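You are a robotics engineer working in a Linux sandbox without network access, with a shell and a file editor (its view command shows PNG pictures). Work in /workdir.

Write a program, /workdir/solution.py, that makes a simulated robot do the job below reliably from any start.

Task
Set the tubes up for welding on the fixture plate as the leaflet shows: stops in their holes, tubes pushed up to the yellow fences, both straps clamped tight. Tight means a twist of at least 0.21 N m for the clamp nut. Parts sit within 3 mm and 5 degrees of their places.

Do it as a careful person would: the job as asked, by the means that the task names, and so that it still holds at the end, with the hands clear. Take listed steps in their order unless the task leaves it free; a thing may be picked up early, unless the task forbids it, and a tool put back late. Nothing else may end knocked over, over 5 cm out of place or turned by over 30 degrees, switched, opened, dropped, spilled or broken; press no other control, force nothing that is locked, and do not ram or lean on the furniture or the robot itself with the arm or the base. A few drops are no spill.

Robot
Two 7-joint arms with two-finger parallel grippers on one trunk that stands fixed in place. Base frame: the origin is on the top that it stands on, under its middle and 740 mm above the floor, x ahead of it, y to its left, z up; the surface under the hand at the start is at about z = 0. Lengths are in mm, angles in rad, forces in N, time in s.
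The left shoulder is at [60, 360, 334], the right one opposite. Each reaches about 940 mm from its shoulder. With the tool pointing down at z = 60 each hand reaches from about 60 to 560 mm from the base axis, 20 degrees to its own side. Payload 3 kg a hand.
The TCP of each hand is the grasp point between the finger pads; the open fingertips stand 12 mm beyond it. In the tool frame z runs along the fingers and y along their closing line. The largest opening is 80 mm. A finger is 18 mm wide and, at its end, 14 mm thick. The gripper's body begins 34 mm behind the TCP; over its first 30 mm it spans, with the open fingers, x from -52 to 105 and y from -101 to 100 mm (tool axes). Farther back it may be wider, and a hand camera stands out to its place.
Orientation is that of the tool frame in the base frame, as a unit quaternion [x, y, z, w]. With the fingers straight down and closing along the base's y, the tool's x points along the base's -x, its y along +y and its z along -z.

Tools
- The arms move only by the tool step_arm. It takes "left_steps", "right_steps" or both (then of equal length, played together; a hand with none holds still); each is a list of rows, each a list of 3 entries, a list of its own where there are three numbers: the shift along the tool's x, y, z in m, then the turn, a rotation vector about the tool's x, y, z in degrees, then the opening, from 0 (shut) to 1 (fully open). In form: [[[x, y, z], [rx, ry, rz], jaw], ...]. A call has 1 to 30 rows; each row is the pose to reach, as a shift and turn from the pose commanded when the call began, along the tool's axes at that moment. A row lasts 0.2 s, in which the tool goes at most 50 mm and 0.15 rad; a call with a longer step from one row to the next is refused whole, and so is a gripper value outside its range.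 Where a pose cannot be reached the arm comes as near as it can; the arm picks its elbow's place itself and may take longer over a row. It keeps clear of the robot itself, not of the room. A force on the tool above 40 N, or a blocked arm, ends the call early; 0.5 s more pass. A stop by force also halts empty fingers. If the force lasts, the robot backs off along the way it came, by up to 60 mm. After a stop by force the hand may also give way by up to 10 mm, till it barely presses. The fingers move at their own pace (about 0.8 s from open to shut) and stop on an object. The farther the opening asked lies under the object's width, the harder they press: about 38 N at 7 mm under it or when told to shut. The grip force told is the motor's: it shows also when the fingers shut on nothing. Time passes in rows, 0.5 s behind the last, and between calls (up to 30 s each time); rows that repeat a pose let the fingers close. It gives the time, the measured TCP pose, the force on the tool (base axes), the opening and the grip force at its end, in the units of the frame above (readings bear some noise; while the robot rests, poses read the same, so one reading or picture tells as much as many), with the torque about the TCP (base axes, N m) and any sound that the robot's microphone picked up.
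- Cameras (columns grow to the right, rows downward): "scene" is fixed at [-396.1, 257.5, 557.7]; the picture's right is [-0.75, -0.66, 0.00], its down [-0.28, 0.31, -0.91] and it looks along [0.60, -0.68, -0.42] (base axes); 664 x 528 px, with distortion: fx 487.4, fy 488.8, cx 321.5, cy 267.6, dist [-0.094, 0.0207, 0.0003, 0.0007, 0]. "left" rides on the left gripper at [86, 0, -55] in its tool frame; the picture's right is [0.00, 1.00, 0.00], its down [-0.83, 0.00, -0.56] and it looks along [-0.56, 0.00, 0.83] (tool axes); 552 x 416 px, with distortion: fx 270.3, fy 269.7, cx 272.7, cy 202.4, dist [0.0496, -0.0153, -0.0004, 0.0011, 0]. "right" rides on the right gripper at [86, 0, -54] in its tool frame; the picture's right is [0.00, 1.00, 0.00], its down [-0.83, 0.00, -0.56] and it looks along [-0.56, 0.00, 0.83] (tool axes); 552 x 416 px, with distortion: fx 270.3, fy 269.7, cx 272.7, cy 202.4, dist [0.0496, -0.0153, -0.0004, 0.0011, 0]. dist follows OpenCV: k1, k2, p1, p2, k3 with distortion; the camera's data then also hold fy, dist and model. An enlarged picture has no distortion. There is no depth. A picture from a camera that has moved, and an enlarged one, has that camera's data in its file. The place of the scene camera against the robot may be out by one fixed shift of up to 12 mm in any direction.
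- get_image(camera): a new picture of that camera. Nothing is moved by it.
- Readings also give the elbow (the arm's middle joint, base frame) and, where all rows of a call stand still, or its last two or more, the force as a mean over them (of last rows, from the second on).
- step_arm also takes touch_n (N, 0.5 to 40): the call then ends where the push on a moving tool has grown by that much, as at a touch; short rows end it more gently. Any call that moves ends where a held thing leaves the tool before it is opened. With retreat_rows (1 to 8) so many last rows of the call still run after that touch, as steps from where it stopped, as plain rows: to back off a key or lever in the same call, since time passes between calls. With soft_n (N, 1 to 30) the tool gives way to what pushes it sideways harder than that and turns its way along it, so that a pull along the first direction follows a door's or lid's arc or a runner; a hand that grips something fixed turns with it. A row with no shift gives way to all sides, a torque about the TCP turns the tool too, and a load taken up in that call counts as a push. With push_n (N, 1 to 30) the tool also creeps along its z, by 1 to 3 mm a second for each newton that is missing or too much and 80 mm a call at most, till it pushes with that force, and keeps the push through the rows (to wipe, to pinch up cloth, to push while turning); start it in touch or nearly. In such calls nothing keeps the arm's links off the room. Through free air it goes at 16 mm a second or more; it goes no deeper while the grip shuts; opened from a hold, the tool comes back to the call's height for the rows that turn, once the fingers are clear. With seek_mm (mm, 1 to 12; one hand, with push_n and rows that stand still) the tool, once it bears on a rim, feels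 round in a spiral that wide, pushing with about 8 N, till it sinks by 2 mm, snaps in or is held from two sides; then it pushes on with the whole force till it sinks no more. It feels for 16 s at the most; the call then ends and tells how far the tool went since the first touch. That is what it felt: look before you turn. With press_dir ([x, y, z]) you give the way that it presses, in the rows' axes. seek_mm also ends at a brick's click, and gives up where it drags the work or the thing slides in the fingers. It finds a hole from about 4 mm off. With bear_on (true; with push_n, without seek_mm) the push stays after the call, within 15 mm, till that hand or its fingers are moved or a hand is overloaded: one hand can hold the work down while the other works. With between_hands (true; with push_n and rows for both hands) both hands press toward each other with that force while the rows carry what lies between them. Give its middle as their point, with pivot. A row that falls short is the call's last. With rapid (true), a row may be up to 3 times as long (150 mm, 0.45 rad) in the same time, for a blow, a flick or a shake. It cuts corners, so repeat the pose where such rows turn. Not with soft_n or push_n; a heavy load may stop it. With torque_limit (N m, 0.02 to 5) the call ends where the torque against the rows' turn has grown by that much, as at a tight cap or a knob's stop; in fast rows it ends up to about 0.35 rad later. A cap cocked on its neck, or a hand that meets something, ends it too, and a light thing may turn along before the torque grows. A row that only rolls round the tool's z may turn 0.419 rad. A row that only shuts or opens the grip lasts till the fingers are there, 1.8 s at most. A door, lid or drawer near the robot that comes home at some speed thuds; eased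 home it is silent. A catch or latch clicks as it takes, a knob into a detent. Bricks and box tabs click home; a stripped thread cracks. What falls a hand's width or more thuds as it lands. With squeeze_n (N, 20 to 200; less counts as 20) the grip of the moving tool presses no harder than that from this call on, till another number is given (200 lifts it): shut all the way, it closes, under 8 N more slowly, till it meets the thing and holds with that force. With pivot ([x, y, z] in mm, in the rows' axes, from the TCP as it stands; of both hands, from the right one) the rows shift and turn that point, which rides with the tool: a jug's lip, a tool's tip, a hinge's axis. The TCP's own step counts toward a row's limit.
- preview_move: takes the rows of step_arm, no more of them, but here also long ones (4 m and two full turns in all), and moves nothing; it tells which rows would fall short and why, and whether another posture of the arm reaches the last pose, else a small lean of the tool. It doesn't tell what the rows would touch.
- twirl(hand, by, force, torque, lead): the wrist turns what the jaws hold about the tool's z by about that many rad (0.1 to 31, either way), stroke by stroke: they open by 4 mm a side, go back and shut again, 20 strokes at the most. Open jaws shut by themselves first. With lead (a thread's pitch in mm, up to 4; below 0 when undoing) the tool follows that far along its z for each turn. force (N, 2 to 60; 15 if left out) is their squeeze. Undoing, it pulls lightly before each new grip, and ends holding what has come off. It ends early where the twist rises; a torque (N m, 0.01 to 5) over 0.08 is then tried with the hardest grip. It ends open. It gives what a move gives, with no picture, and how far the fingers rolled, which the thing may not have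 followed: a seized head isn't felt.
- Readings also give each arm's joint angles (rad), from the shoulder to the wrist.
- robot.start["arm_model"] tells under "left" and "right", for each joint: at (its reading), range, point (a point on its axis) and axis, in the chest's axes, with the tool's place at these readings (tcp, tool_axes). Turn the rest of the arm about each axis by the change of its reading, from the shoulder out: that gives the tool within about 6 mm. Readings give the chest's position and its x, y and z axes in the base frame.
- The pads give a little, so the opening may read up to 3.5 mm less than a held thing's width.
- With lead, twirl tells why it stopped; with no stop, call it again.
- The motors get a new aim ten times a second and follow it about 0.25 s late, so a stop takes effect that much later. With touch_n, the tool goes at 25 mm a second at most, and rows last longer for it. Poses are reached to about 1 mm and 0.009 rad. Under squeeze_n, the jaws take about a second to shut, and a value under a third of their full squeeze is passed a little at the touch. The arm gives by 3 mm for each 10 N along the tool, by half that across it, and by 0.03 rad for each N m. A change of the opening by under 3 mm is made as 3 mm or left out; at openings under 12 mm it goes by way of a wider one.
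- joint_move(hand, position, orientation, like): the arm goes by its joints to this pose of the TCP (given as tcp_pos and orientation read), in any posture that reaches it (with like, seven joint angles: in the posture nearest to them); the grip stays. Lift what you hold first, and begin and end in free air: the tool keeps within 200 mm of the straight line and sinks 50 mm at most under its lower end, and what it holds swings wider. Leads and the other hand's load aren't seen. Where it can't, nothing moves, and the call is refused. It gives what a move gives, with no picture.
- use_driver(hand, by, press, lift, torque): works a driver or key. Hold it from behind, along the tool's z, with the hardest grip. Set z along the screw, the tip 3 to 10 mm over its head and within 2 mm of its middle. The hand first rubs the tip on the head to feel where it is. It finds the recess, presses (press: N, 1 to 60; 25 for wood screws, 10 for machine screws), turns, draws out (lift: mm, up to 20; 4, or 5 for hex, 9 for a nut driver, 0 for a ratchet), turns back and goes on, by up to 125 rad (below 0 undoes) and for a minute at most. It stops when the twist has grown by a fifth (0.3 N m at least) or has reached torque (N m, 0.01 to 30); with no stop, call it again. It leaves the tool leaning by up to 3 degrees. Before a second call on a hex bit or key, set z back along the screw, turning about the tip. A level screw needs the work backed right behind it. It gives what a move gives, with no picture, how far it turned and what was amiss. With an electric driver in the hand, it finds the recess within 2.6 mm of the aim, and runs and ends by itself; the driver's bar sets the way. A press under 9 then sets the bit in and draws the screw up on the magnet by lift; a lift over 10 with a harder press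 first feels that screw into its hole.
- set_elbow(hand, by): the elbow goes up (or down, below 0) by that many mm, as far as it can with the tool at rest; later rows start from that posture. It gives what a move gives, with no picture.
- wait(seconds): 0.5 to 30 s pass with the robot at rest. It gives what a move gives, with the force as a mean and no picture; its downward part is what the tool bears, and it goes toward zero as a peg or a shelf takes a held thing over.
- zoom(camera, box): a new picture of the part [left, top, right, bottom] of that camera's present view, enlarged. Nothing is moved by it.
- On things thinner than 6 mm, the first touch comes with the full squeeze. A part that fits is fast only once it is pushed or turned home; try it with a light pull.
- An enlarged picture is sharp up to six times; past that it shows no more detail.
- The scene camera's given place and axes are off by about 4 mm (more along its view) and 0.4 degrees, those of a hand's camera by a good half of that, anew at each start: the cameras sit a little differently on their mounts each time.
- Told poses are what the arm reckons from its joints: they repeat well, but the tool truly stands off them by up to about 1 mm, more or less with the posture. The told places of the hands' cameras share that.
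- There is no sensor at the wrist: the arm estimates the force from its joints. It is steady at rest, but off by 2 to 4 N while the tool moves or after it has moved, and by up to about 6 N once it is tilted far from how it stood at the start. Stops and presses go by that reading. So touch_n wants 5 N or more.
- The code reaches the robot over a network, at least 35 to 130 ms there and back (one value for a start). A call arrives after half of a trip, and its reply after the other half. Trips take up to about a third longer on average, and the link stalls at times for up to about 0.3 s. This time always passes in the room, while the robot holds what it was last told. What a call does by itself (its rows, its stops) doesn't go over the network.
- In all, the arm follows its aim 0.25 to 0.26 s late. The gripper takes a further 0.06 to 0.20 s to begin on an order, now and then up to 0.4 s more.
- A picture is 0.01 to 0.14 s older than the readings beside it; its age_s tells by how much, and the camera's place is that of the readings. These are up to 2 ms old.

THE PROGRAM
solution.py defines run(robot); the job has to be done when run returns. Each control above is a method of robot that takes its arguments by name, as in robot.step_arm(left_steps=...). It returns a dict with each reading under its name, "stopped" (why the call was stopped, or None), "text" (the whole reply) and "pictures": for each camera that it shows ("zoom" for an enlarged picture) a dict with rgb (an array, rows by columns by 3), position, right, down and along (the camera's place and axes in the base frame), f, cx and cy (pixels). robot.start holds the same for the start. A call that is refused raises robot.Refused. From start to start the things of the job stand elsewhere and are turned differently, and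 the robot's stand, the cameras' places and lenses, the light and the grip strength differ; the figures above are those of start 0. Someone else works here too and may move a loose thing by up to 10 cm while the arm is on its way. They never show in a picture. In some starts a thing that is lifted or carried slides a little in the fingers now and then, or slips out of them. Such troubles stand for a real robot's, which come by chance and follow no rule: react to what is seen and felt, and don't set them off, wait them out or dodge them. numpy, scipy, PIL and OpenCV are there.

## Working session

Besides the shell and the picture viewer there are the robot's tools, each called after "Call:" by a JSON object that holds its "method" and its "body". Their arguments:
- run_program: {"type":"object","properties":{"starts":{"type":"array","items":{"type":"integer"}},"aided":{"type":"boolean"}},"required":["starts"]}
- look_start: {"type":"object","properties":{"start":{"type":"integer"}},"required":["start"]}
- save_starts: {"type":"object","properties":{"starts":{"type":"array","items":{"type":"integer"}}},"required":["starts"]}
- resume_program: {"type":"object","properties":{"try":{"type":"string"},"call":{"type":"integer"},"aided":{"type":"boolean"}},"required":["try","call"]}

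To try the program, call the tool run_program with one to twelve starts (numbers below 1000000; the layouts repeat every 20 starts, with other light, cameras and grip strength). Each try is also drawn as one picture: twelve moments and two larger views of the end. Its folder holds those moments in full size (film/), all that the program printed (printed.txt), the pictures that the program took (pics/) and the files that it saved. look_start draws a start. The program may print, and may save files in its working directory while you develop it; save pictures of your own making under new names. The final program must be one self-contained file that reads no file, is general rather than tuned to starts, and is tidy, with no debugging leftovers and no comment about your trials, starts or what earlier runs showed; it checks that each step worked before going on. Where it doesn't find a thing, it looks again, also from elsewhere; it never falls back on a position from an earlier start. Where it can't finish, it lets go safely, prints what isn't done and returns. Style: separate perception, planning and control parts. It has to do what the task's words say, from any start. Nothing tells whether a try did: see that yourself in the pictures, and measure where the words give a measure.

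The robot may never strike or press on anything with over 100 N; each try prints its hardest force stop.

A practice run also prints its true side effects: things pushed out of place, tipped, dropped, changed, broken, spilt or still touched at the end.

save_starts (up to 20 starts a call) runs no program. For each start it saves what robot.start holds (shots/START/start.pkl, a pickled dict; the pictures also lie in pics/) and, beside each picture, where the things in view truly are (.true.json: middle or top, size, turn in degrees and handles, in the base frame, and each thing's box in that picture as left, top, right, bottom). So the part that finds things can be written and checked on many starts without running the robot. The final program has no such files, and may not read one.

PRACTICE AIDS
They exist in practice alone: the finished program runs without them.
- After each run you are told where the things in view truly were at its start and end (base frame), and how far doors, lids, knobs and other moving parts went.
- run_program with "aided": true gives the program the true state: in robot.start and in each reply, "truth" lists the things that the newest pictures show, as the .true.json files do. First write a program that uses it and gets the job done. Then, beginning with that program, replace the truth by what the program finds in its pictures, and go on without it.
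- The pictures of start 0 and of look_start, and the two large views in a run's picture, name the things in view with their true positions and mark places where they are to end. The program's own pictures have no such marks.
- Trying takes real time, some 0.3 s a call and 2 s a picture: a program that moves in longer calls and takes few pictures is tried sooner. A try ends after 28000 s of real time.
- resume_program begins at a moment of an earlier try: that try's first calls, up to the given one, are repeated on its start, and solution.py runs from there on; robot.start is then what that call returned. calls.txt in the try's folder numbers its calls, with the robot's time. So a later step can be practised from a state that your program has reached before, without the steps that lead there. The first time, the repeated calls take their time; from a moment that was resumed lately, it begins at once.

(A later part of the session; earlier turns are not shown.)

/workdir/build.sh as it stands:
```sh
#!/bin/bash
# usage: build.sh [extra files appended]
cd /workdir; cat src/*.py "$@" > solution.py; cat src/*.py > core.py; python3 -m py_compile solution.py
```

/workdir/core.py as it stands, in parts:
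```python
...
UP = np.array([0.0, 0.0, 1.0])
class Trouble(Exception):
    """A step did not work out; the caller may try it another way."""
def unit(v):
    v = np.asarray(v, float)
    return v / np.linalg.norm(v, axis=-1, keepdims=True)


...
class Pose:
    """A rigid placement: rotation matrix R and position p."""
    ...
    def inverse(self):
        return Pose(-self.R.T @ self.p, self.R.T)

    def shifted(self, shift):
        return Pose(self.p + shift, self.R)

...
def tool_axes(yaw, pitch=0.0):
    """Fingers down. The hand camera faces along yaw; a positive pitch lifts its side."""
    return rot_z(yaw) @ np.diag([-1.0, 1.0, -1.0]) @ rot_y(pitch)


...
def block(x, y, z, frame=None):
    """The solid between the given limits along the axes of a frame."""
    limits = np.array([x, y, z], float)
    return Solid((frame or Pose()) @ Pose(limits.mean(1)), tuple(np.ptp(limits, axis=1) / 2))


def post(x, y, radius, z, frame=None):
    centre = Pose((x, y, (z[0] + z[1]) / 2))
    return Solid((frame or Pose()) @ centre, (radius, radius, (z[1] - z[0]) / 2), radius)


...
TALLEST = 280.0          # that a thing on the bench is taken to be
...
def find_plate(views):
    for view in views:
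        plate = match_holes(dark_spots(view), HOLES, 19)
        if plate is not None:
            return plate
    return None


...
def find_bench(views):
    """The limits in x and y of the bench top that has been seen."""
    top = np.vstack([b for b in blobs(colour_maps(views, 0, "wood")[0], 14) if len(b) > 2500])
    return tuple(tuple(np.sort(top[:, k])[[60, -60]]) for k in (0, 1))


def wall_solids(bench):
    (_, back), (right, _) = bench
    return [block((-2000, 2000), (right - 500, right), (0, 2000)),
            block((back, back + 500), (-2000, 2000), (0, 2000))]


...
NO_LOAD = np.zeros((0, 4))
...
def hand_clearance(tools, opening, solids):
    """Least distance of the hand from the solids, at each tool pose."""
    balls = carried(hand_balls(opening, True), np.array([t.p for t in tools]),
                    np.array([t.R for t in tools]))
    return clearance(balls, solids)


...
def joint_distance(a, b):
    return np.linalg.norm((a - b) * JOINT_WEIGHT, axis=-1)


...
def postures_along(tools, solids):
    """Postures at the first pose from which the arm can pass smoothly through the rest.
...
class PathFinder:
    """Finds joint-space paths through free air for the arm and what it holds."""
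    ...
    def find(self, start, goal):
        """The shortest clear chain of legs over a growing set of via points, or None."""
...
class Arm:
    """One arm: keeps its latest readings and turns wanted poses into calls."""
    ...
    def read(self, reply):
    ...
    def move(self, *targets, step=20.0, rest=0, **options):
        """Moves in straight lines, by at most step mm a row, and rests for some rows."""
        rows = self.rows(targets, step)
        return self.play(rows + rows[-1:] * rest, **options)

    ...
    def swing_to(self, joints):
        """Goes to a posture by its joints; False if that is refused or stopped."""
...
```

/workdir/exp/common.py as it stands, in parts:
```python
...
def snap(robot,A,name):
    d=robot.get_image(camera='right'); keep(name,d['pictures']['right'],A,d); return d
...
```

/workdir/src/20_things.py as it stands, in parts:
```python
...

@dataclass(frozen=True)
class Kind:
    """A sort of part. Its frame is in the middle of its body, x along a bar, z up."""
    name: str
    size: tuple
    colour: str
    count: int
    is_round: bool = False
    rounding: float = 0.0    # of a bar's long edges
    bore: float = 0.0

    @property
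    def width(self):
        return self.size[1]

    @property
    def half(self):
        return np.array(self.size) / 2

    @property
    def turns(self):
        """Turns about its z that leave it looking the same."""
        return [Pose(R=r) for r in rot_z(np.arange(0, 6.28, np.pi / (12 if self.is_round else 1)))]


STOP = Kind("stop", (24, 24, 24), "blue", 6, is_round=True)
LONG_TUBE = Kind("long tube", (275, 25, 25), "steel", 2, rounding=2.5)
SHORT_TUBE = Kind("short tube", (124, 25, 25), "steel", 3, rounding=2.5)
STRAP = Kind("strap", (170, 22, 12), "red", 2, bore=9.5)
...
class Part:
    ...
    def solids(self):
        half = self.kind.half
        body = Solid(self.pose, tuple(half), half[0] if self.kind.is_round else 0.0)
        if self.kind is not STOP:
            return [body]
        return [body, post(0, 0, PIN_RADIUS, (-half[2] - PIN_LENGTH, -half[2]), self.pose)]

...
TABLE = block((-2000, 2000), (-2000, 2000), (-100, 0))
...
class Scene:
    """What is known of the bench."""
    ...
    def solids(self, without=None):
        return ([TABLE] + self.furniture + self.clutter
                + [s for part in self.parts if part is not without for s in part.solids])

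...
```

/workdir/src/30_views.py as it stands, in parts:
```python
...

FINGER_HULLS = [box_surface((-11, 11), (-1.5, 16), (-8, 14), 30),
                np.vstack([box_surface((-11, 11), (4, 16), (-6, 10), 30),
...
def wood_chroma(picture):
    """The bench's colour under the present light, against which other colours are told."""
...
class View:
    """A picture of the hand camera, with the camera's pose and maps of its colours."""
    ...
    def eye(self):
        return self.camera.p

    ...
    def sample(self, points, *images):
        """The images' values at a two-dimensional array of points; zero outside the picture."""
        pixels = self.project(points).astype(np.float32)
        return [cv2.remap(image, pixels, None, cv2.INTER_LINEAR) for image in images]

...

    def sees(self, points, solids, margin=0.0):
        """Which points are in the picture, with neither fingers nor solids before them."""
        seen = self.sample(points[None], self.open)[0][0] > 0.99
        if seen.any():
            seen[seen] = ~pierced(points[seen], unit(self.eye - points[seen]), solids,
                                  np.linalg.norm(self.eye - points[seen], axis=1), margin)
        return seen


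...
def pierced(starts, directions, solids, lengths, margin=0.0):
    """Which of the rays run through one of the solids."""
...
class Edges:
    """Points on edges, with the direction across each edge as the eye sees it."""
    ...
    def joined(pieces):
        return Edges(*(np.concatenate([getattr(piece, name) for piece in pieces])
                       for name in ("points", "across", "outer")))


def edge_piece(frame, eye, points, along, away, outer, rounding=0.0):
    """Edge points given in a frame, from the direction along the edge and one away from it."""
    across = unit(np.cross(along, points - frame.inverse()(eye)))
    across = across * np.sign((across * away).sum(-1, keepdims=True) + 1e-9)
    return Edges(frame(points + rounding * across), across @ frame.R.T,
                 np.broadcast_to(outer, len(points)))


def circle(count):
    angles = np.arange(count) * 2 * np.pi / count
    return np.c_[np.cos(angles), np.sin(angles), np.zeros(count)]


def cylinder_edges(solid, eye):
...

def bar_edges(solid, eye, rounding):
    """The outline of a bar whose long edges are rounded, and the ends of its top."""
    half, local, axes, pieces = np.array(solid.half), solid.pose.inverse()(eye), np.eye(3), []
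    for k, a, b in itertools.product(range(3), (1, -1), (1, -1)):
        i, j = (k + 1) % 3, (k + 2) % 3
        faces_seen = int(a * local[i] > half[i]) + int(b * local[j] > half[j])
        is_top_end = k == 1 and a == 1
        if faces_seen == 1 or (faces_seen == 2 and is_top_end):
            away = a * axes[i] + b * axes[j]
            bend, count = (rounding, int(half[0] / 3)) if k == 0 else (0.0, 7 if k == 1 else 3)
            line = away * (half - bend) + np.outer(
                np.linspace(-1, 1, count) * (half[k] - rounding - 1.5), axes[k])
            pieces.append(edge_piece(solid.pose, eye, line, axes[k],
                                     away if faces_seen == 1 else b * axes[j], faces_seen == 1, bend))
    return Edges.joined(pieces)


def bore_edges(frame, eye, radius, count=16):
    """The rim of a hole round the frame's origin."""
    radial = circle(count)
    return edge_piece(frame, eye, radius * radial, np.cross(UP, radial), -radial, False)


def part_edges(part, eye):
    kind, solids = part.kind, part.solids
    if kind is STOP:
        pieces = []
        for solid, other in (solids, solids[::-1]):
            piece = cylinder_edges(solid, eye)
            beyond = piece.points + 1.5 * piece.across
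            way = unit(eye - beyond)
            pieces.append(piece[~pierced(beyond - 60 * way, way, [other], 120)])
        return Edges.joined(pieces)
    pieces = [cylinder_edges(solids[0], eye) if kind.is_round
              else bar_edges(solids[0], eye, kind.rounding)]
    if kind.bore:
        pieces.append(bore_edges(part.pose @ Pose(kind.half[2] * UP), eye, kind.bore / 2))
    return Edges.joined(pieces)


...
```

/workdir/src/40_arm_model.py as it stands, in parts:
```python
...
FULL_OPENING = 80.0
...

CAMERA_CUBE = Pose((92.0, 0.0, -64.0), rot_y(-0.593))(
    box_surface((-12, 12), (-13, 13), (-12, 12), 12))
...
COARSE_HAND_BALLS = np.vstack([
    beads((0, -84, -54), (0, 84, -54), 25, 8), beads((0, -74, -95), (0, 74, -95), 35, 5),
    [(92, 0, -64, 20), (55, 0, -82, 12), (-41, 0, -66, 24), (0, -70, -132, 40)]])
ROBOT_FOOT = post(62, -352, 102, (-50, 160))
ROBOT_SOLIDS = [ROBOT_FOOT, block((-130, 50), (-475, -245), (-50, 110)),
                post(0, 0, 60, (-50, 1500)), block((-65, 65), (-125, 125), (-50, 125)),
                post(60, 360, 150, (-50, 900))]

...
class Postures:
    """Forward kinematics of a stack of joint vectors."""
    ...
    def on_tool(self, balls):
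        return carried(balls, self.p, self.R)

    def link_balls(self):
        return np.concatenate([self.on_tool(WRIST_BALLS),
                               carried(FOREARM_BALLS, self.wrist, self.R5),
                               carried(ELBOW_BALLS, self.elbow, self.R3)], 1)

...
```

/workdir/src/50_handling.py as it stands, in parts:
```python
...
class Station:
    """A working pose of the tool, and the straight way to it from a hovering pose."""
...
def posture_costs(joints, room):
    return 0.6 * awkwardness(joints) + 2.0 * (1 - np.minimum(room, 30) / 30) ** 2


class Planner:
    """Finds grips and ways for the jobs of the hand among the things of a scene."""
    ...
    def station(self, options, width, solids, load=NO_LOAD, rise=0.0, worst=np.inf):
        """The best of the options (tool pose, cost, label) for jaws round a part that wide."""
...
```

View /workdir/v/t.png

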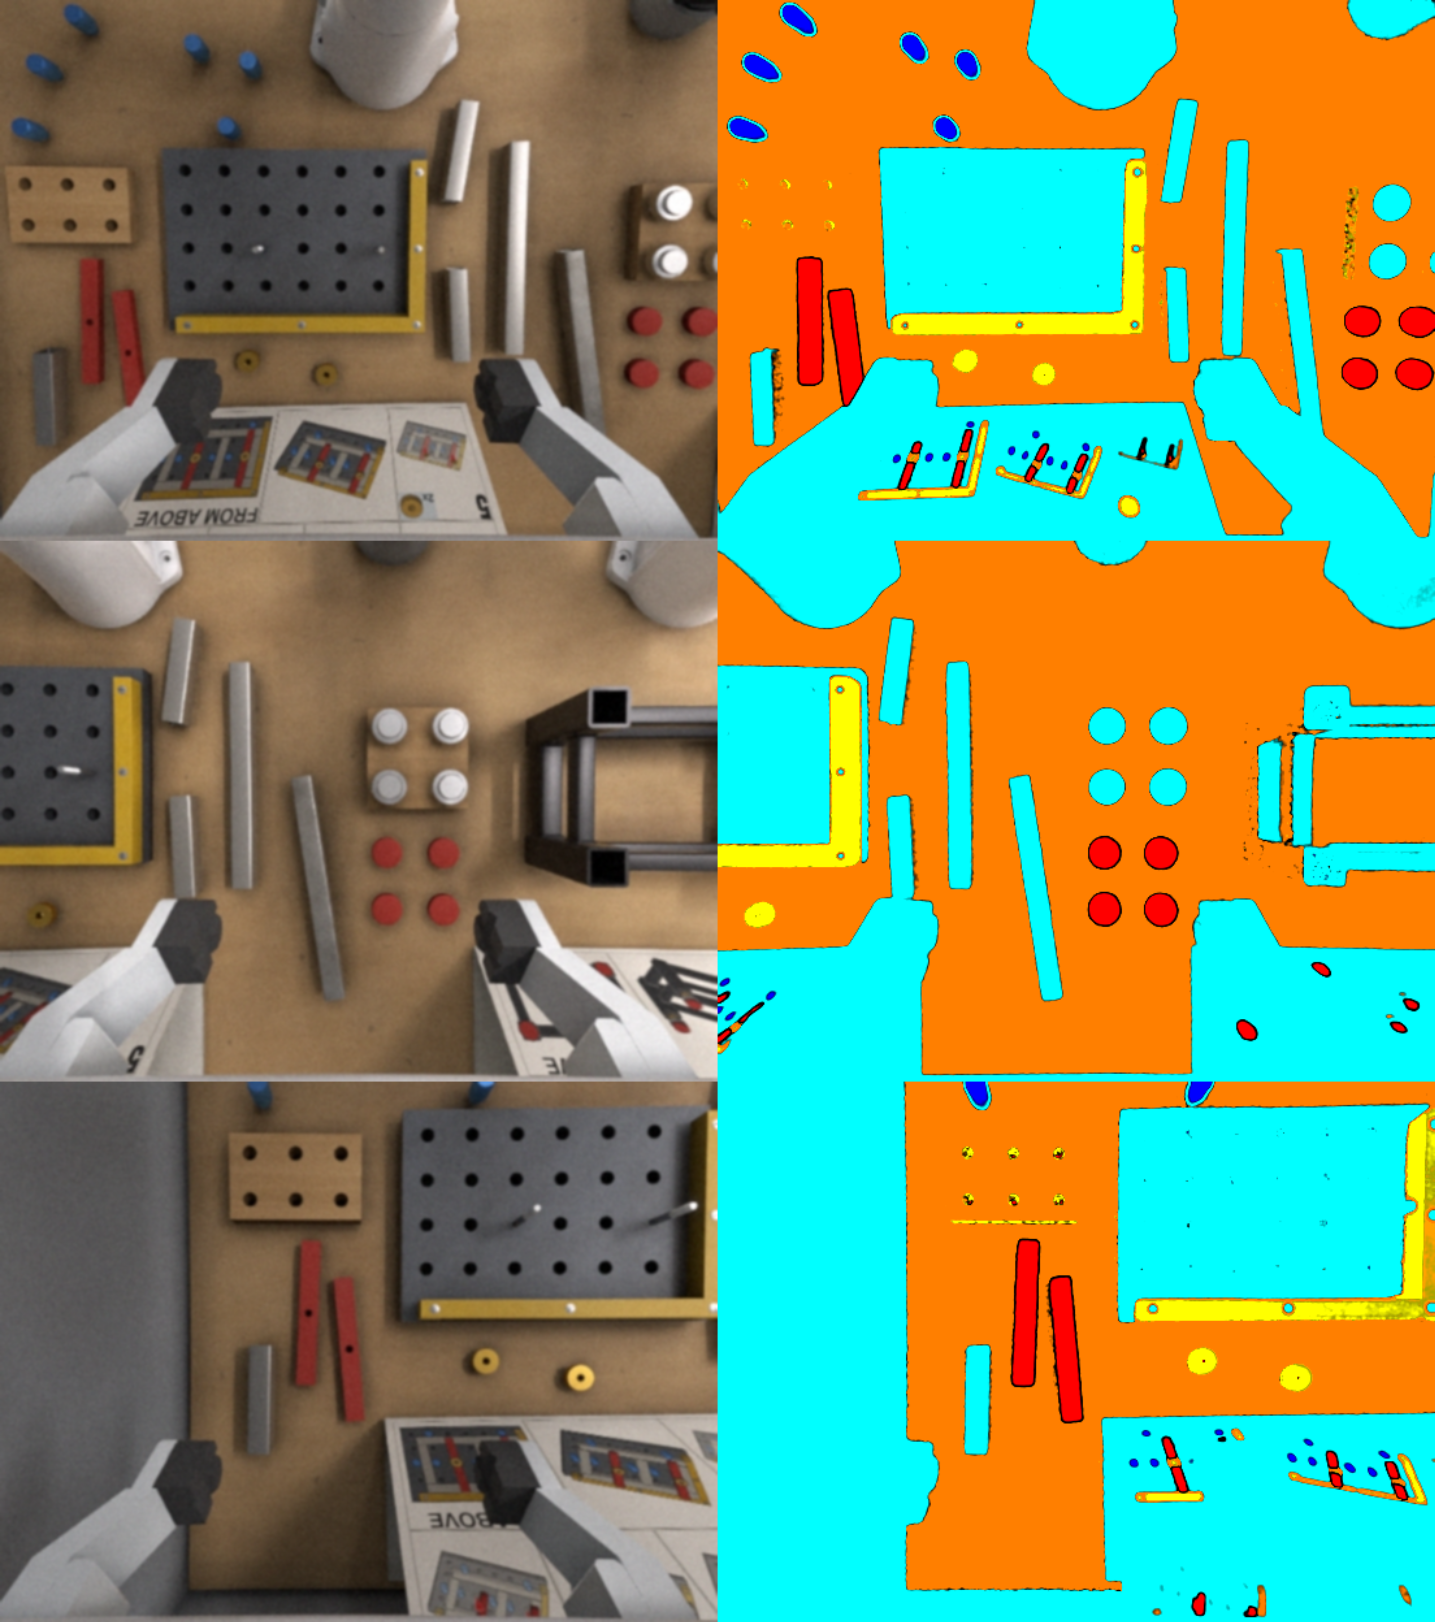

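```bash
cd /workdir; export OMP_NUM_THREADS=1 OPENBLAS_NUM_THREADS=1; python3 - <<'E'
import pickle,glob,numpy as np
np.set_printoptions(precision=2,suppress=True,linewidth=170)
for f in sorted(glob.glob('runs/011_start4/c*.pkl')):
    p=pickle.load(open(f,'rb')); print(f,np.array(p['position']),np.array(p['along']),p['q'],p['opening'])
for s in range(20):
    d=pickle.load(open(f'shots/{s}/start.pkl','rb')); th=pickle.load(open(f'data/{s}/things.pkl','rb'))
    sb=[t for t in th if t['name']=='stop block'][0]['centre']
    print(s,d['right_tcp_pos'],d['left_tcp_pos'],'wall',sb[1]-135,d['chest position'],np.array(d['arm_model']['right']['joints'][0]['point']) if 'joints' in d['arm_model']['right'] else '')
print(d.keys()); print(d['pictures']['right'].keys())
print(th[0])
E
cat tools/cal.py | head -60; cat runs/011_start4/calls.txt | tail -5 | cut -c1-300
```

```text
runs/011_start4/c00.pkl [ 290.6 -599.7  329.9] [ 0.07  0.   -1.  ] [-1.03 -0.17  0.45  2.47 -0.23  1.27 -0.49] 80.0
runs/011_start4/c02.pkl [ 330.2 -599.8  330.7] [-0.62  0.11 -0.78] [-0.22 -0.91 -0.62  2.83 -0.55  1.25 -3.38] 80.0
runs/011_start4/c03.pkl [ 290.4 -560.9  330.6] [-0.   -0.07 -1.  ] [-0.64 -0.26 -0.33  2.57  0.23  1.26  0.51] 80.0
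runs/011_start4/c04.pkl [ 200.2 -599.2  250.1] [ 0.49 -0.   -0.87] [-0.33 -0.45 -0.55  2.88 -0.43  0.76 -0.49] 80.0
runs/011_start4/c05.pkl [ 226.6 -669.9  165.1] [ 0.56 -0.   -0.83] [-0.09  0.07 -0.78  2.73  0.14  0.37 -0.99] 80.0
runs/011_start4/c06.pkl [ 311.6 -755.4  165.8] [ 0.    0.56 -0.83] [ 0.01  0.07 -0.87  2.73  0.15  0.37 -2.57] 80.0
runs/011_start4/c07.pkl [ 312.1 -584.   165.1] [ 0.   -0.57 -0.82] [-0.15  0.06 -0.71  2.73  0.1   0.36  0.61] 80.0
runs/011_start4/c10.pkl [ 397.7 -569.4  165.3] [-0.56 -0.   -0.83] [-0.17  0.31 -0.62  2.41 -2.77 -0.51 -1.09] 80.0
runs/011_start4/c11.pkl [ 226.6 -519.5  165.4] [ 0.56 -0.   -0.83] [ 0.32  0.34 -1.05  2.54 -2.52 -0.52  1.87] 80.0
runs/011_start4/c12.pkl [ 313.4 -434.3  166.2] [-0.   -0.56 -0.83] [ 0.05  0.26 -0.72  2.5  -2.76 -0.48 -2.56] 80.0
runs/011_start4/c13.pkl [ 258.6 -519.2  197. ] [ 0.16  0.   -0.99] [ 0.45 -0.07 -0.95  2.77 -0.35  0.84 -0.2 ] 80.0
runs/011_start4/c14.pkl [ 232.1 -488.7  189.6] [-0.16  0.09 -0.98] [ 0.35  0.21 -0.9   2.7   0.11  1.11 -0.17] 80.0
runs/011_start4/c15.pkl [ 210.6 -602.8  171.5] [ 0.16 -0.18 -0.97] [ 0.09  0.21 -1.01  2.65  0.23  0.75 -0.27] 80.0
runs/011_start4/c16.pkl [ 379.9 -685.3  165.8] [-0.    0.56 -0.83] [ 0.07  0.06 -0.68  2.73  0.1   0.37 -2.29] 80.0
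0 [68.3, -779.9, 282.5] [571.0, -113.0, 319.7] wall -900.0 [0.1, 0.2, 333.9] 
1 [409.6, -486.8, 344.8] [485.2, -4.8, 339.1] wall -800.0 [0.2, -0.1, 334.0] 
2 [401.0, -527.7, 373.8] [553.7, -83.5, 281.3] wall -800.0 [0.0, -0.1, 334.1] 
3 [694.2, -359.9, 322.6] [550.7, -103.6, 323.2] wall -750.0 [-0.0, 0.1, 334.1] 
4 [68.5, -779.9, 343.5] [482.9, -47.9, 369.1] wall -1000.0 [0.0, 0.1, 333.8] 
5 [406.8, -534.3, 276.3] [592.4, -117.5, 277.0] wall -800.0 [0.0, 0.1, 334.1] 
6 [409.6, -426.3, 373.7] [584.4, -83.4, 345.9] wall -900 [0.1, -0.0, 334.0] 
7 [69.2, -779.4, 271.2] [475.5, -95.7, 362.8] wall -900.0 [0.1, -0.1, 334.1] 
8 [68.9, -779.7, 337.5] [610.8, -41.8, 316.6] wall -900.0 [0.1, -0.1, 333.9] 
9 [68.5, -779.8, 373.6] [554.5, -76.3, 350.6] wall -900.0 [0.1, -0.1, 334.0] 
10 [66.3, -667.7, 332.2] [638.6, 0.3, 305.7] wall -800.0 [0.0, 0.2, 333.9] 
11 [69.0, -779.7, 317.3] [551.6, -98.9, 292.7] wall -900.0 [-0.1, 0.0, 334.0] 
12 [66.5, -667.8, 321.8] [557.9, -50.0, 298.2] wall -800.0 [0.2, 0.1, 334.0] 
13 [385.5, -573.0, 371.2] [557.3, -57.8, 275.9] wall -900.0 [0.1, 0.0, 333.9] 
14 [68.9, -779.8, 337.8] [552.3, -89.6, 323.3] wall -900.0 [-0.1, 0.0, 334.0] 
15 [337.9, -468.4, 349.5] [565.2, -100.3, 318.4] wall -800.0 [0.0, -0.2, 334.0] 
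16 [434.0, -512.9, 324.9] [607.6, -28.2, 269.8] wall -700.0 [-0.0, -0.1, 334.0] 
17 [68.9, -779.6, 322.4] [527.4, -23.8, 340.7] wall -900.0 [-0.1, 0.0, 334.0] 
18 [468.2, -482.0, 302.8] [620.8, -24.0, 366.3] wall -800.0 [-0.1, 0.1, 334.3] 
19 [68.9, -779.7, 360.5] [566.6, -53.7, 268.6] wall -900.0 [0.1, -0.1, 333.9] 
dict_keys(['stopped', 'text', 'clock', 'left_tcp_pos', 'left_orientation', 'left_contact_force', 'left_torque', 'left_gripper_width', 'left_finger_force', 'left_joint angles', 'left_elbow', 'right_tcp_pos', 'right_orientation', 'right_contact_force', 'right_torque', 'right_gripper_width', 'right_finger_force', 'right_joint angles', 'right_elbow', 'chest position', 'chest axes', 'pictures', 'arm_model'])
dict_keys(['position', 'right', 'down', 'along', 'f', 'cx', 'cy', 'fy', 'dist', 'model', 'age_s', 'rgb'])
{'name': 'long tube', 'centre': [469.0, -81.0, 13.0], 'size': [275.0, 25.0, 25.0], 'yaw': 0.0, 'tilt': 0, 'foot_top_z': [0.0, 25.0]}
import sys,glob; sys.path.insert(0,'/tmp'); sys.path.insert(0,'/workdir')
from pl import *
from core import *
np.set_printoptions(precision=2,suppress=True,linewidth=170)
G=np.array([(-50*r,-50*c,0) for r in range(4) for c in range(6) if (r,c) not in((1,0),(1,3))],float)
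O=np.array([362.5,-468.6,20])
obs=[]
for f in sorted(glob.glob('runs/011_start4/c*.pkl')):
    p=pickle.load(open(f,'rb')); g=p['rgb'].mean(2).astype(np.float32)
    pts=[]
    for h in G:
        c=O+h
        uv=project(p,c)[0]
        if not(15<uv[0]<537 and 15<uv[1]<280) or (c-p['position'])@p['along']<10: continue
        ok=True
        for it in range(3):
            a=np.linspace(0,2*np.pi,32,endpoint=False); r=np.arange(4,12.01,0.1)
            P=c+np.stack([np.cos(a)[:,None]*r,np.sin(a)[:,None]*r,0*a[:,None]*r],-1)
            m=project(p,P.reshape(-1,3)).reshape(32,-1,2).astype(np.float32)
            s=cv2.remap(g,m[...,0],m[...,1],cv2.INTER_LINEAR)
            s=cv2.GaussianBlur(s,(0,1),4); d=np.gradient(s,axis=1); k=d[:,5:-5].argmax(1)+5
            A=np.c_[np.cos(a),np.sin(a),np.ones(32)]; sol=np.linalg.lstsq(A,r[k],rcond=None)[0]; res=(A@sol-r[k]).std()
            c=c+[sol[0],sol[1],0]
        if res<0.35: pts.append((h,project(p,c)[0],sol[2],c))
    obs.append((f[-7:-4],p,pts))
    if pts: print(f[-7:-4],len(pts),'r %.2f'%np.mean([x[2] for x in pts]),np.mean([x[3]-x[0] for x in pts],0), 'camtool',(p['position']-p['tool_p'])@p['tool_R'], 'fk',Postures(p['q']).p[0]-p['tool_p'])
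def cam(p,x):
    R=np.c_[p['right'],p['down'],p['along']]; T=Pose(p['position'],R).nudged(x[:6]); q=dict(p); q['position']=T.p; q['right'],q['down'],q['along']=T.R.T; return q
def res(x,sel,each=False):
    out=[]
    for n,p,pts in obs:
        if not pts or n not in sel: continue
        P=onz(cam(p,x),[t[1] for t in pts],x[8]); e=(P-(np.array([t[0] for t in pts])@rot_z(x[9]).T+x[6:9]))[:,:2]
        if each: print(n,e.mean(0),e.std(0))
        out.append(e.ravel())
    return np.concatenate(out)
al=[o[0] for o in obs]
for sel in (al,['c05','c06','c07','c16','c13'],['c00','c03','c05','c06','c07']):
    r=least_squares(res,np.r_[np.zeros(6),O,0],args=(sel,),x_scale=[1,1,1,.01,.01,.01,1,1,1,.01]); x=r.x
    print('shift',x[:3],'rot deg',np.degrees(x[3:6]),'plate',x[6:9],np.degrees(x[9]),'rms',r.fun.std()); res(x,al,True)
r=least_squares(res,np.r_[np.zeros(6),O,0],args=(al,),x_scale=[1,1,1,.01,.01,.01,1,1,1,.01]); X=r.x
print('-----')
for n,p,pts in obs:
    if len(pts)<5: continue
    # per-view pose from holes
    def rv(d):
        q=cam(p,X[:6]+d); return np.r_[(project(q,np.array([t[0] for t in pts]))-np.array([t[1] for t in pts])).ravel()]
    q=cam(p,X[:6]); T=Pose(X[6:9],rot_z(X[9])).inverse()@Pose(q['position'],np.c_[q['right'],q['down'],q['along']])
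    def mk(d):
        U=T.nudged(d); q=dict(p); q['position']=U.p; q['right'],q['down'],q['along']=U.R.T; return q
    d=least_squares(lambda d:np.r_[(project(mk(d),np.array([t[0] for t in pts]))-np.array([t[1] for t in pts])).ravel(),d[:3]*0.3,d[3:]*100],np.zeros(6)).x
    q=mk(d); im=p['rgb'].astype(np.float32); yel=(im[...,0]+im[...,1])/2-im[...,2]
    def prof(img,P0,dirn,along,span=5):
        t=np.arange(-span,span,0.05); P=np.array(P0)+t[None,:,None]*np.array(dirn)+np.linspace(-10,10,21)[:,None,None]*np.array(along)
        uv=project(q,P.reshape(-1,3)).reshape(21,-1,2).astype(np.float32)
        if uv.min()<2 or uv[...,0].max()>550 or uv[...,1].max()>283: return np.nan
        s=cv2.remap(img,uv[...,0],uv[...,1],cv2.INTER_LINEAR).mean(0); g=np.abs(np.gradient(cv2.GaussianBlur(s[None],(0,0),5)[0])); return float(np.array(P0)@np.abs(dirn)+t[g[10:-10].argmax()+10])
    print(n,np.round(q['position']),'far in bot/top %.1f %.1f out top %.1f | left in bot/top %.1f %.1f out %.1f | near edge %.1f right edge %.1f'%(
      prof(yel,(38,-200,0),(1,0,0),(0,1,0)),prof(yel,(38,-200,20),(1,0,0),(0,1,0)),prof(yel,(58,-200,20),(1,0,0),(0,1,0)),
      prof(yel,(-100,38,0),(0,1,0),(1,0,0)),prof(yel,(-100,38,20),(0,1,0),(1,0,0)),prof(yel,(-100,58,20),(0,1,0),(1,0,0)),prof(yel,(-178,-100,0),(1,0,0),(0,1,0)),prof(yel,(20,-279,0),(0,1,0),(1,0,0))))
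68 127.4 s step_arm
69 128.9 s step_arm
70 132.7 s step_arm
71 133.9 s step_arm
72 134.6 s step_arm
```

```bash
cd /workdir; python3 - <<'E'
import re
s=open('src/30_views.py').read()
old=s[s.index('    def sees(self, points, solids, margin=0.0):'):s.index('@dataclass\nclass Edges')]
new='''    def sees(self, points, solids):
        """Which points are in the picture, with neither fingers nor solids before them."""
        seen = self.sample(points[None], self.open)[0][0] > 0.99
        back = self.eye - points[seen]
        seen[seen] = free_run(points[seen], unit(back), solids) > np.linalg.norm(back, axis=1)
        return seen

    def clear_of(self, solids, floor=0.0):
        """The mask of the picture where it looks past fingers and solids down to a level."""
        rows, columns = self.open.shape
        pixels = np.stack(np.meshgrid(np.arange(1.5, columns, 4), np.arange(1.5, rows, 4)), -1)
        ways = unit(self.rays(pixels.reshape(-1, 2))) @ self.camera.R.T
        run = np.minimum(free_run(self.eye[None], ways, solids), 5000)
        clear = (self.eye[2] + run * ways[:, 2] < floor + 0.5).reshape(pixels.shape[:2])
        clear = cv2.resize(clear.astype(np.float32), (columns, rows))
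        return cv2.erode((clear > 0.9) * self.open, np.ones((3, 3)))


def on_level(camera, rays, z):
    """Where the rays of a camera meet the level z."""
    rays = rays @ camera.R.T
    return camera.p + rays * ((z - camera.p[2]) / rays[:, 2:])


def free_run(starts, directions, solids):
    """How far each ray runs before it meets one of the solids."""
    run = np.full(len(directions), np.inf)
    for solid in solids:
        half = np.array(solid.half)
        start, way = (starts - solid.pose.p) @ solid.pose.R, directions @ solid.pose.R + 1e-9
        a, b = (-half - start) / way, (half - start) / way
        enter, leave = np.maximum(np.minimum(a, b).max(1), 0.5), np.maximum(a, b).min(1)
        if solid.rounding:
            flat = (way[:, :2] ** 2).sum(1)
            nearest = np.clip(-(start[:, :2] * way[:, :2]).sum(1) / flat, enter, leave)
            miss = np.linalg.norm(start[:, :2] + nearest[:, None] * way[:, :2], axis=1)
            leave = np.where(miss < half[0], leave, -1)
        run = np.where(enter < leave, np.minimum(run, enter), run)
    return run


'''
s=s.replace(old,new)
s=s.replace('''            pieces.append(piece[~pierced(beyond - 60 * way, way, [other], 120)])''','''            pieces.append(piece[np.isinf(free_run(beyond - 60 * way, way, [other]))])''')
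old=s[s.index('def edge_piece('):s.index('def circle(')]
new='''def edge_piece(frame, eye, points, along, away, outer):
    """Edge points given in a frame, from the direction along the edge and one away from it."""
    across = unit(np.cross(along, points - frame.inverse()(eye)))
    across = across * np.sign((across * away).sum(-1, keepdims=True) + 1e-9)
    return Edges(frame(points), across @ frame.R.T, np.broadcast_to(outer, len(points)))


'''
s=s.replace(old,new)
old=s[s.index('def bar_edges('):s.index('def bore_edges(')]
new='''def bar_edges(solid, eye):
    """The outline of a box."""
    half, local, axes, pieces = np.array(solid.half), solid.pose.inverse()(eye), np.eye(3), []
    for k, a, b in itertools.product(range(3), (1, -1), (1, -1)):
        i, j = (k + 1) % 3, (k + 2) % 3
        if (a * local[i] > half[i]) != (b * local[j] > half[j]):
            away = a * axes[i] + b * axes[j]
            spots = np.linspace(-1, 1, (int(half[0] / 3), 7, 3)[k]) * (half[k] - 2)
            pieces.append(edge_piece(solid.pose, eye, away * half + np.outer(spots, axes[k]),
                                     axes[k], away, True))
    return Edges.joined(pieces)


def top_edges(solid, eye):
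    """The edges of a tube's top; its sides mirror the bench and cannot be told from it."""
    (length, width, height), (x, y, _), pieces = solid.half, np.eye(3), []
    for side in (1, -1):
        line = np.outer(np.linspace(4 - length, length - 4, int(length / 3)), x)
        corner = (0, side * (width - TUBE_CORNER), height - TUBE_CORNER)
        pieces.append(edge_piece(solid.pose, eye, line + corner, x, side * y, True))
        line = np.outer(np.linspace(4 - width, width - 4, 7), y)
        pieces.append(edge_piece(solid.pose, eye, line + (side * length, 0, height), y, side * x,
                                 side * solid.pose.inverse()(eye)[0] < length))
    return Edges.joined(pieces)


'''
s=s.replace(old,new)
s=s.replace('''    pieces = [cylinder_edges(solids[0], eye) if kind.is_round
              else bar_edges(solids[0], eye, kind.rounding)]
''','''    outline = cylinder_edges if kind.is_round else bar_edges if kind is STRAP else top_edges
    pieces = [outline(solids[0], eye)]
''')
s=s.replace('''FINGER_HULLS = [''','''TUBE_CORNER = 0.6        # by which the rounding takes a tube's bright top in
FINGER_HULLS = [''')
open('src/30_views.py','w').write(s)

s=open('src/20_things.py').read()
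s=s.replace("    rounding: float = 0.0    # of a bar's long edges\n","").replace(", rounding=2.5)",")")
open('src/20_things.py','w').write(s)

s=open('src/50_handling.py').read()
s+='''
    def viewing(self, point, distance, yaws, pitches, solids):
        """The best station from which the camera looks at a point; early options are preferred."""
        best = None
        for (i, yaw), (j, pitch) in itertools.product(enumerate(yaws), enumerate(pitches)):
            cost = 0.7 * i + 0.5 * j
            if best and cost >= best.cost:
                continue
            axes = tool_axes(np.radians(yaw), np.radians(pitch))
            look = axes @ CAMERA_ALONG
            tool = Pose(point - distance * look - axes @ CAMERA_PLACE, axes)
            if hand_clearance([tool], FULL_OPENING, solids + ROBOT_SOLIDS)[0] < 25:
                continue
            joints, room = postures_along([tool], solids + ROBOT_SOLIDS)
            costs = cost + posture_costs(joints, room)
            if len(joints) and (best is None or costs.min() < best.cost):
                best = Station([tool], FULL_OPENING, joints, costs)
        return best
'''
open('src/50_handling.py','w').write(s)
s=open('src/40_arm_model.py').read()
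s=s.replace('''CAMERA_CUBE = Pose(''','''CAMERA_PLACE = np.array([86.0, 0.0, -54.5])
CAMERA_ALONG = np.array([-0.56, 0.0, 0.83])
CAMERA_CUBE = Pose(''')
s=s.replace('''ROBOT_SOLIDS = [ROBOT_FOOT, block((-130, 50), (-475, -245), (-50, 110)),
                post(0, 0, 60, (-50, 1500)), block((-65, 65), (-125, 125), (-50, 125)),
                post(60, 360, 150, (-50, 900))]''','''LEFT_HAND_REST = np.array([360.0, 430.0, 420.0])
ROBOT_SOLIDS = [ROBOT_FOOT, block((-130, 50), (-475, -245), (-50, 110)),
                post(0, 0, 60, (-50, 1500)), block((-65, 65), (-125, 125), (-50, 125)),
                post(60, 360, 150, (-50, 900)), block((0, 480), (280, 600), (390, 1000))]''')
open('src/40_arm_model.py','w').write(s)
E
cat > src/62_hand.py <<'E'


class Hand(Arm):
    """The working arm, which moves among the things of a scene and carries a camera."""

    def __init__(self, robot):
        super().__init__(robot, "right")
        self.mount = np.zeros(6)     # how the camera truly sits, against how it is told to
        self.wood = None

    def look(self):
        picture = self.robot.get_image(camera=self.side)["pictures"][self.side]
        if self.wood is None:
            self.wood = wood_chroma(picture)
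        return View(picture, self.pose, self.opening, self.wood, self.mount)

    def travel(self, station, solids, load=NO_LOAD):
        """Goes through free air to the first pose of a station."""
        costs = station.costs + 0.5 * joint_distance(station.postures, self.joints)
        for _ in range(3):
            goal = station.postures[costs.argmin()]
            path = PathFinder(solids, max(self.opening, 20.0), load).find(self.joints, goal)
            if path and all(self.swing_to(joints) for joints in path):
                return
            if self.reply["stopped"]:
                raise Trouble(f"the arm was stopped on its way: {self.reply['stopped']}")
            costs = costs + 3.0 * (joint_distance(station.postures, goal) < 0.5)
        raise Trouble("there is no free path for the arm")


def rest_left_arm(robot):
    arm = Arm(robot, "left")
    raised = arm.pose.shifted((LEFT_HAND_REST[2] - arm.pose.p[2]) * UP)
    if not arm.move(raised, Pose(LEFT_HAND_REST, arm.pose.R), step=45):
        raise Trouble("the left arm did not get out of the way")
E
cat > exp/collect.py <<'E'
def run(robot):
    rest_left_arm(robot); H=Hand(robot); P=Planner(Scene()); n=[0]; things={}
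    def shot(tag,point,dist,yaws,pitches,solids):
        st=P.viewing(np.array(point,float),dist,yaws,pitches,solids)
        if st is None: print('no station',tag,point); return None
        H.travel(st,solids); d=snap(robot,H,'%s%d'%(tag,n[0])); n[0]+=1
        print(tag,np.array(point),'clock',d['clock'],'cost %.1f'%st.cost,H.joints)
        p=d['pictures']['right']
        if H.wood is None: H.wood=wood_chroma(p)
        return View(p,H.pose,H.opening,H.wood,H.mount)
    arm=Postures(H.joints); b=np.concatenate([arm.link_balls(),arm.on_tool(COARSE_HAND_BALLS)],1)[0]
    bench=((0,max((b[:,0]+b[:,3]).max(),650)),(min((b[:,1]-b[:,3]).min(),-600),0))
    tall=[block((-2000,2000),(-2000,2000),(0,TALLEST))]
    V=[shot('s',(300,-400,0),480,(0,),(30,),tall+wall_solids(bench))]
    plate=find_plate(V); print('plate',plate.p); mid=plate((-60,-110,0))[1]
    for k in range(2):
        bench=find_bench(V); print(bench); so=tall+wall_solids(bench)
        V.append(shot('s',(280,bench[1][0]+190,0),440,(0,),(34,22),so) if k==0 else shot('s',(520,mid,0),450,(180,90,-90),(34,22),so))
    bench=find_bench(V); print(bench); so=tall+wall_solids(bench); (_,back),(right,_)=bench
    for pt,yaws in (((back-190,right+170,0),(180,)),((back-190,mid+400,0),(180,)),((240,mid+400,0),(0,))):
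        V.append(shot('s',pt,450,yaws,(34,22,10),so))
    so=[TABLE,block((-2000,2000),(-2000,2000),(0,70)),block((plate.p[0]+150,2000),(-2000,2000),(0,280))]+wall_solids(bench)
    for yaw,pitch,dist in ((0,30,200),(90,0,190),(0,0,190),(-90,0,190),(-90,34,260),(180,20,230)):
        shot('c',plate((-50,-125,0)),dist,(yaw,yaw+30,yaw-30),(pitch,pitch+15),so)
E
./build.sh exp/common.py exp/collect.py; echo ok
```

```text
ok
```

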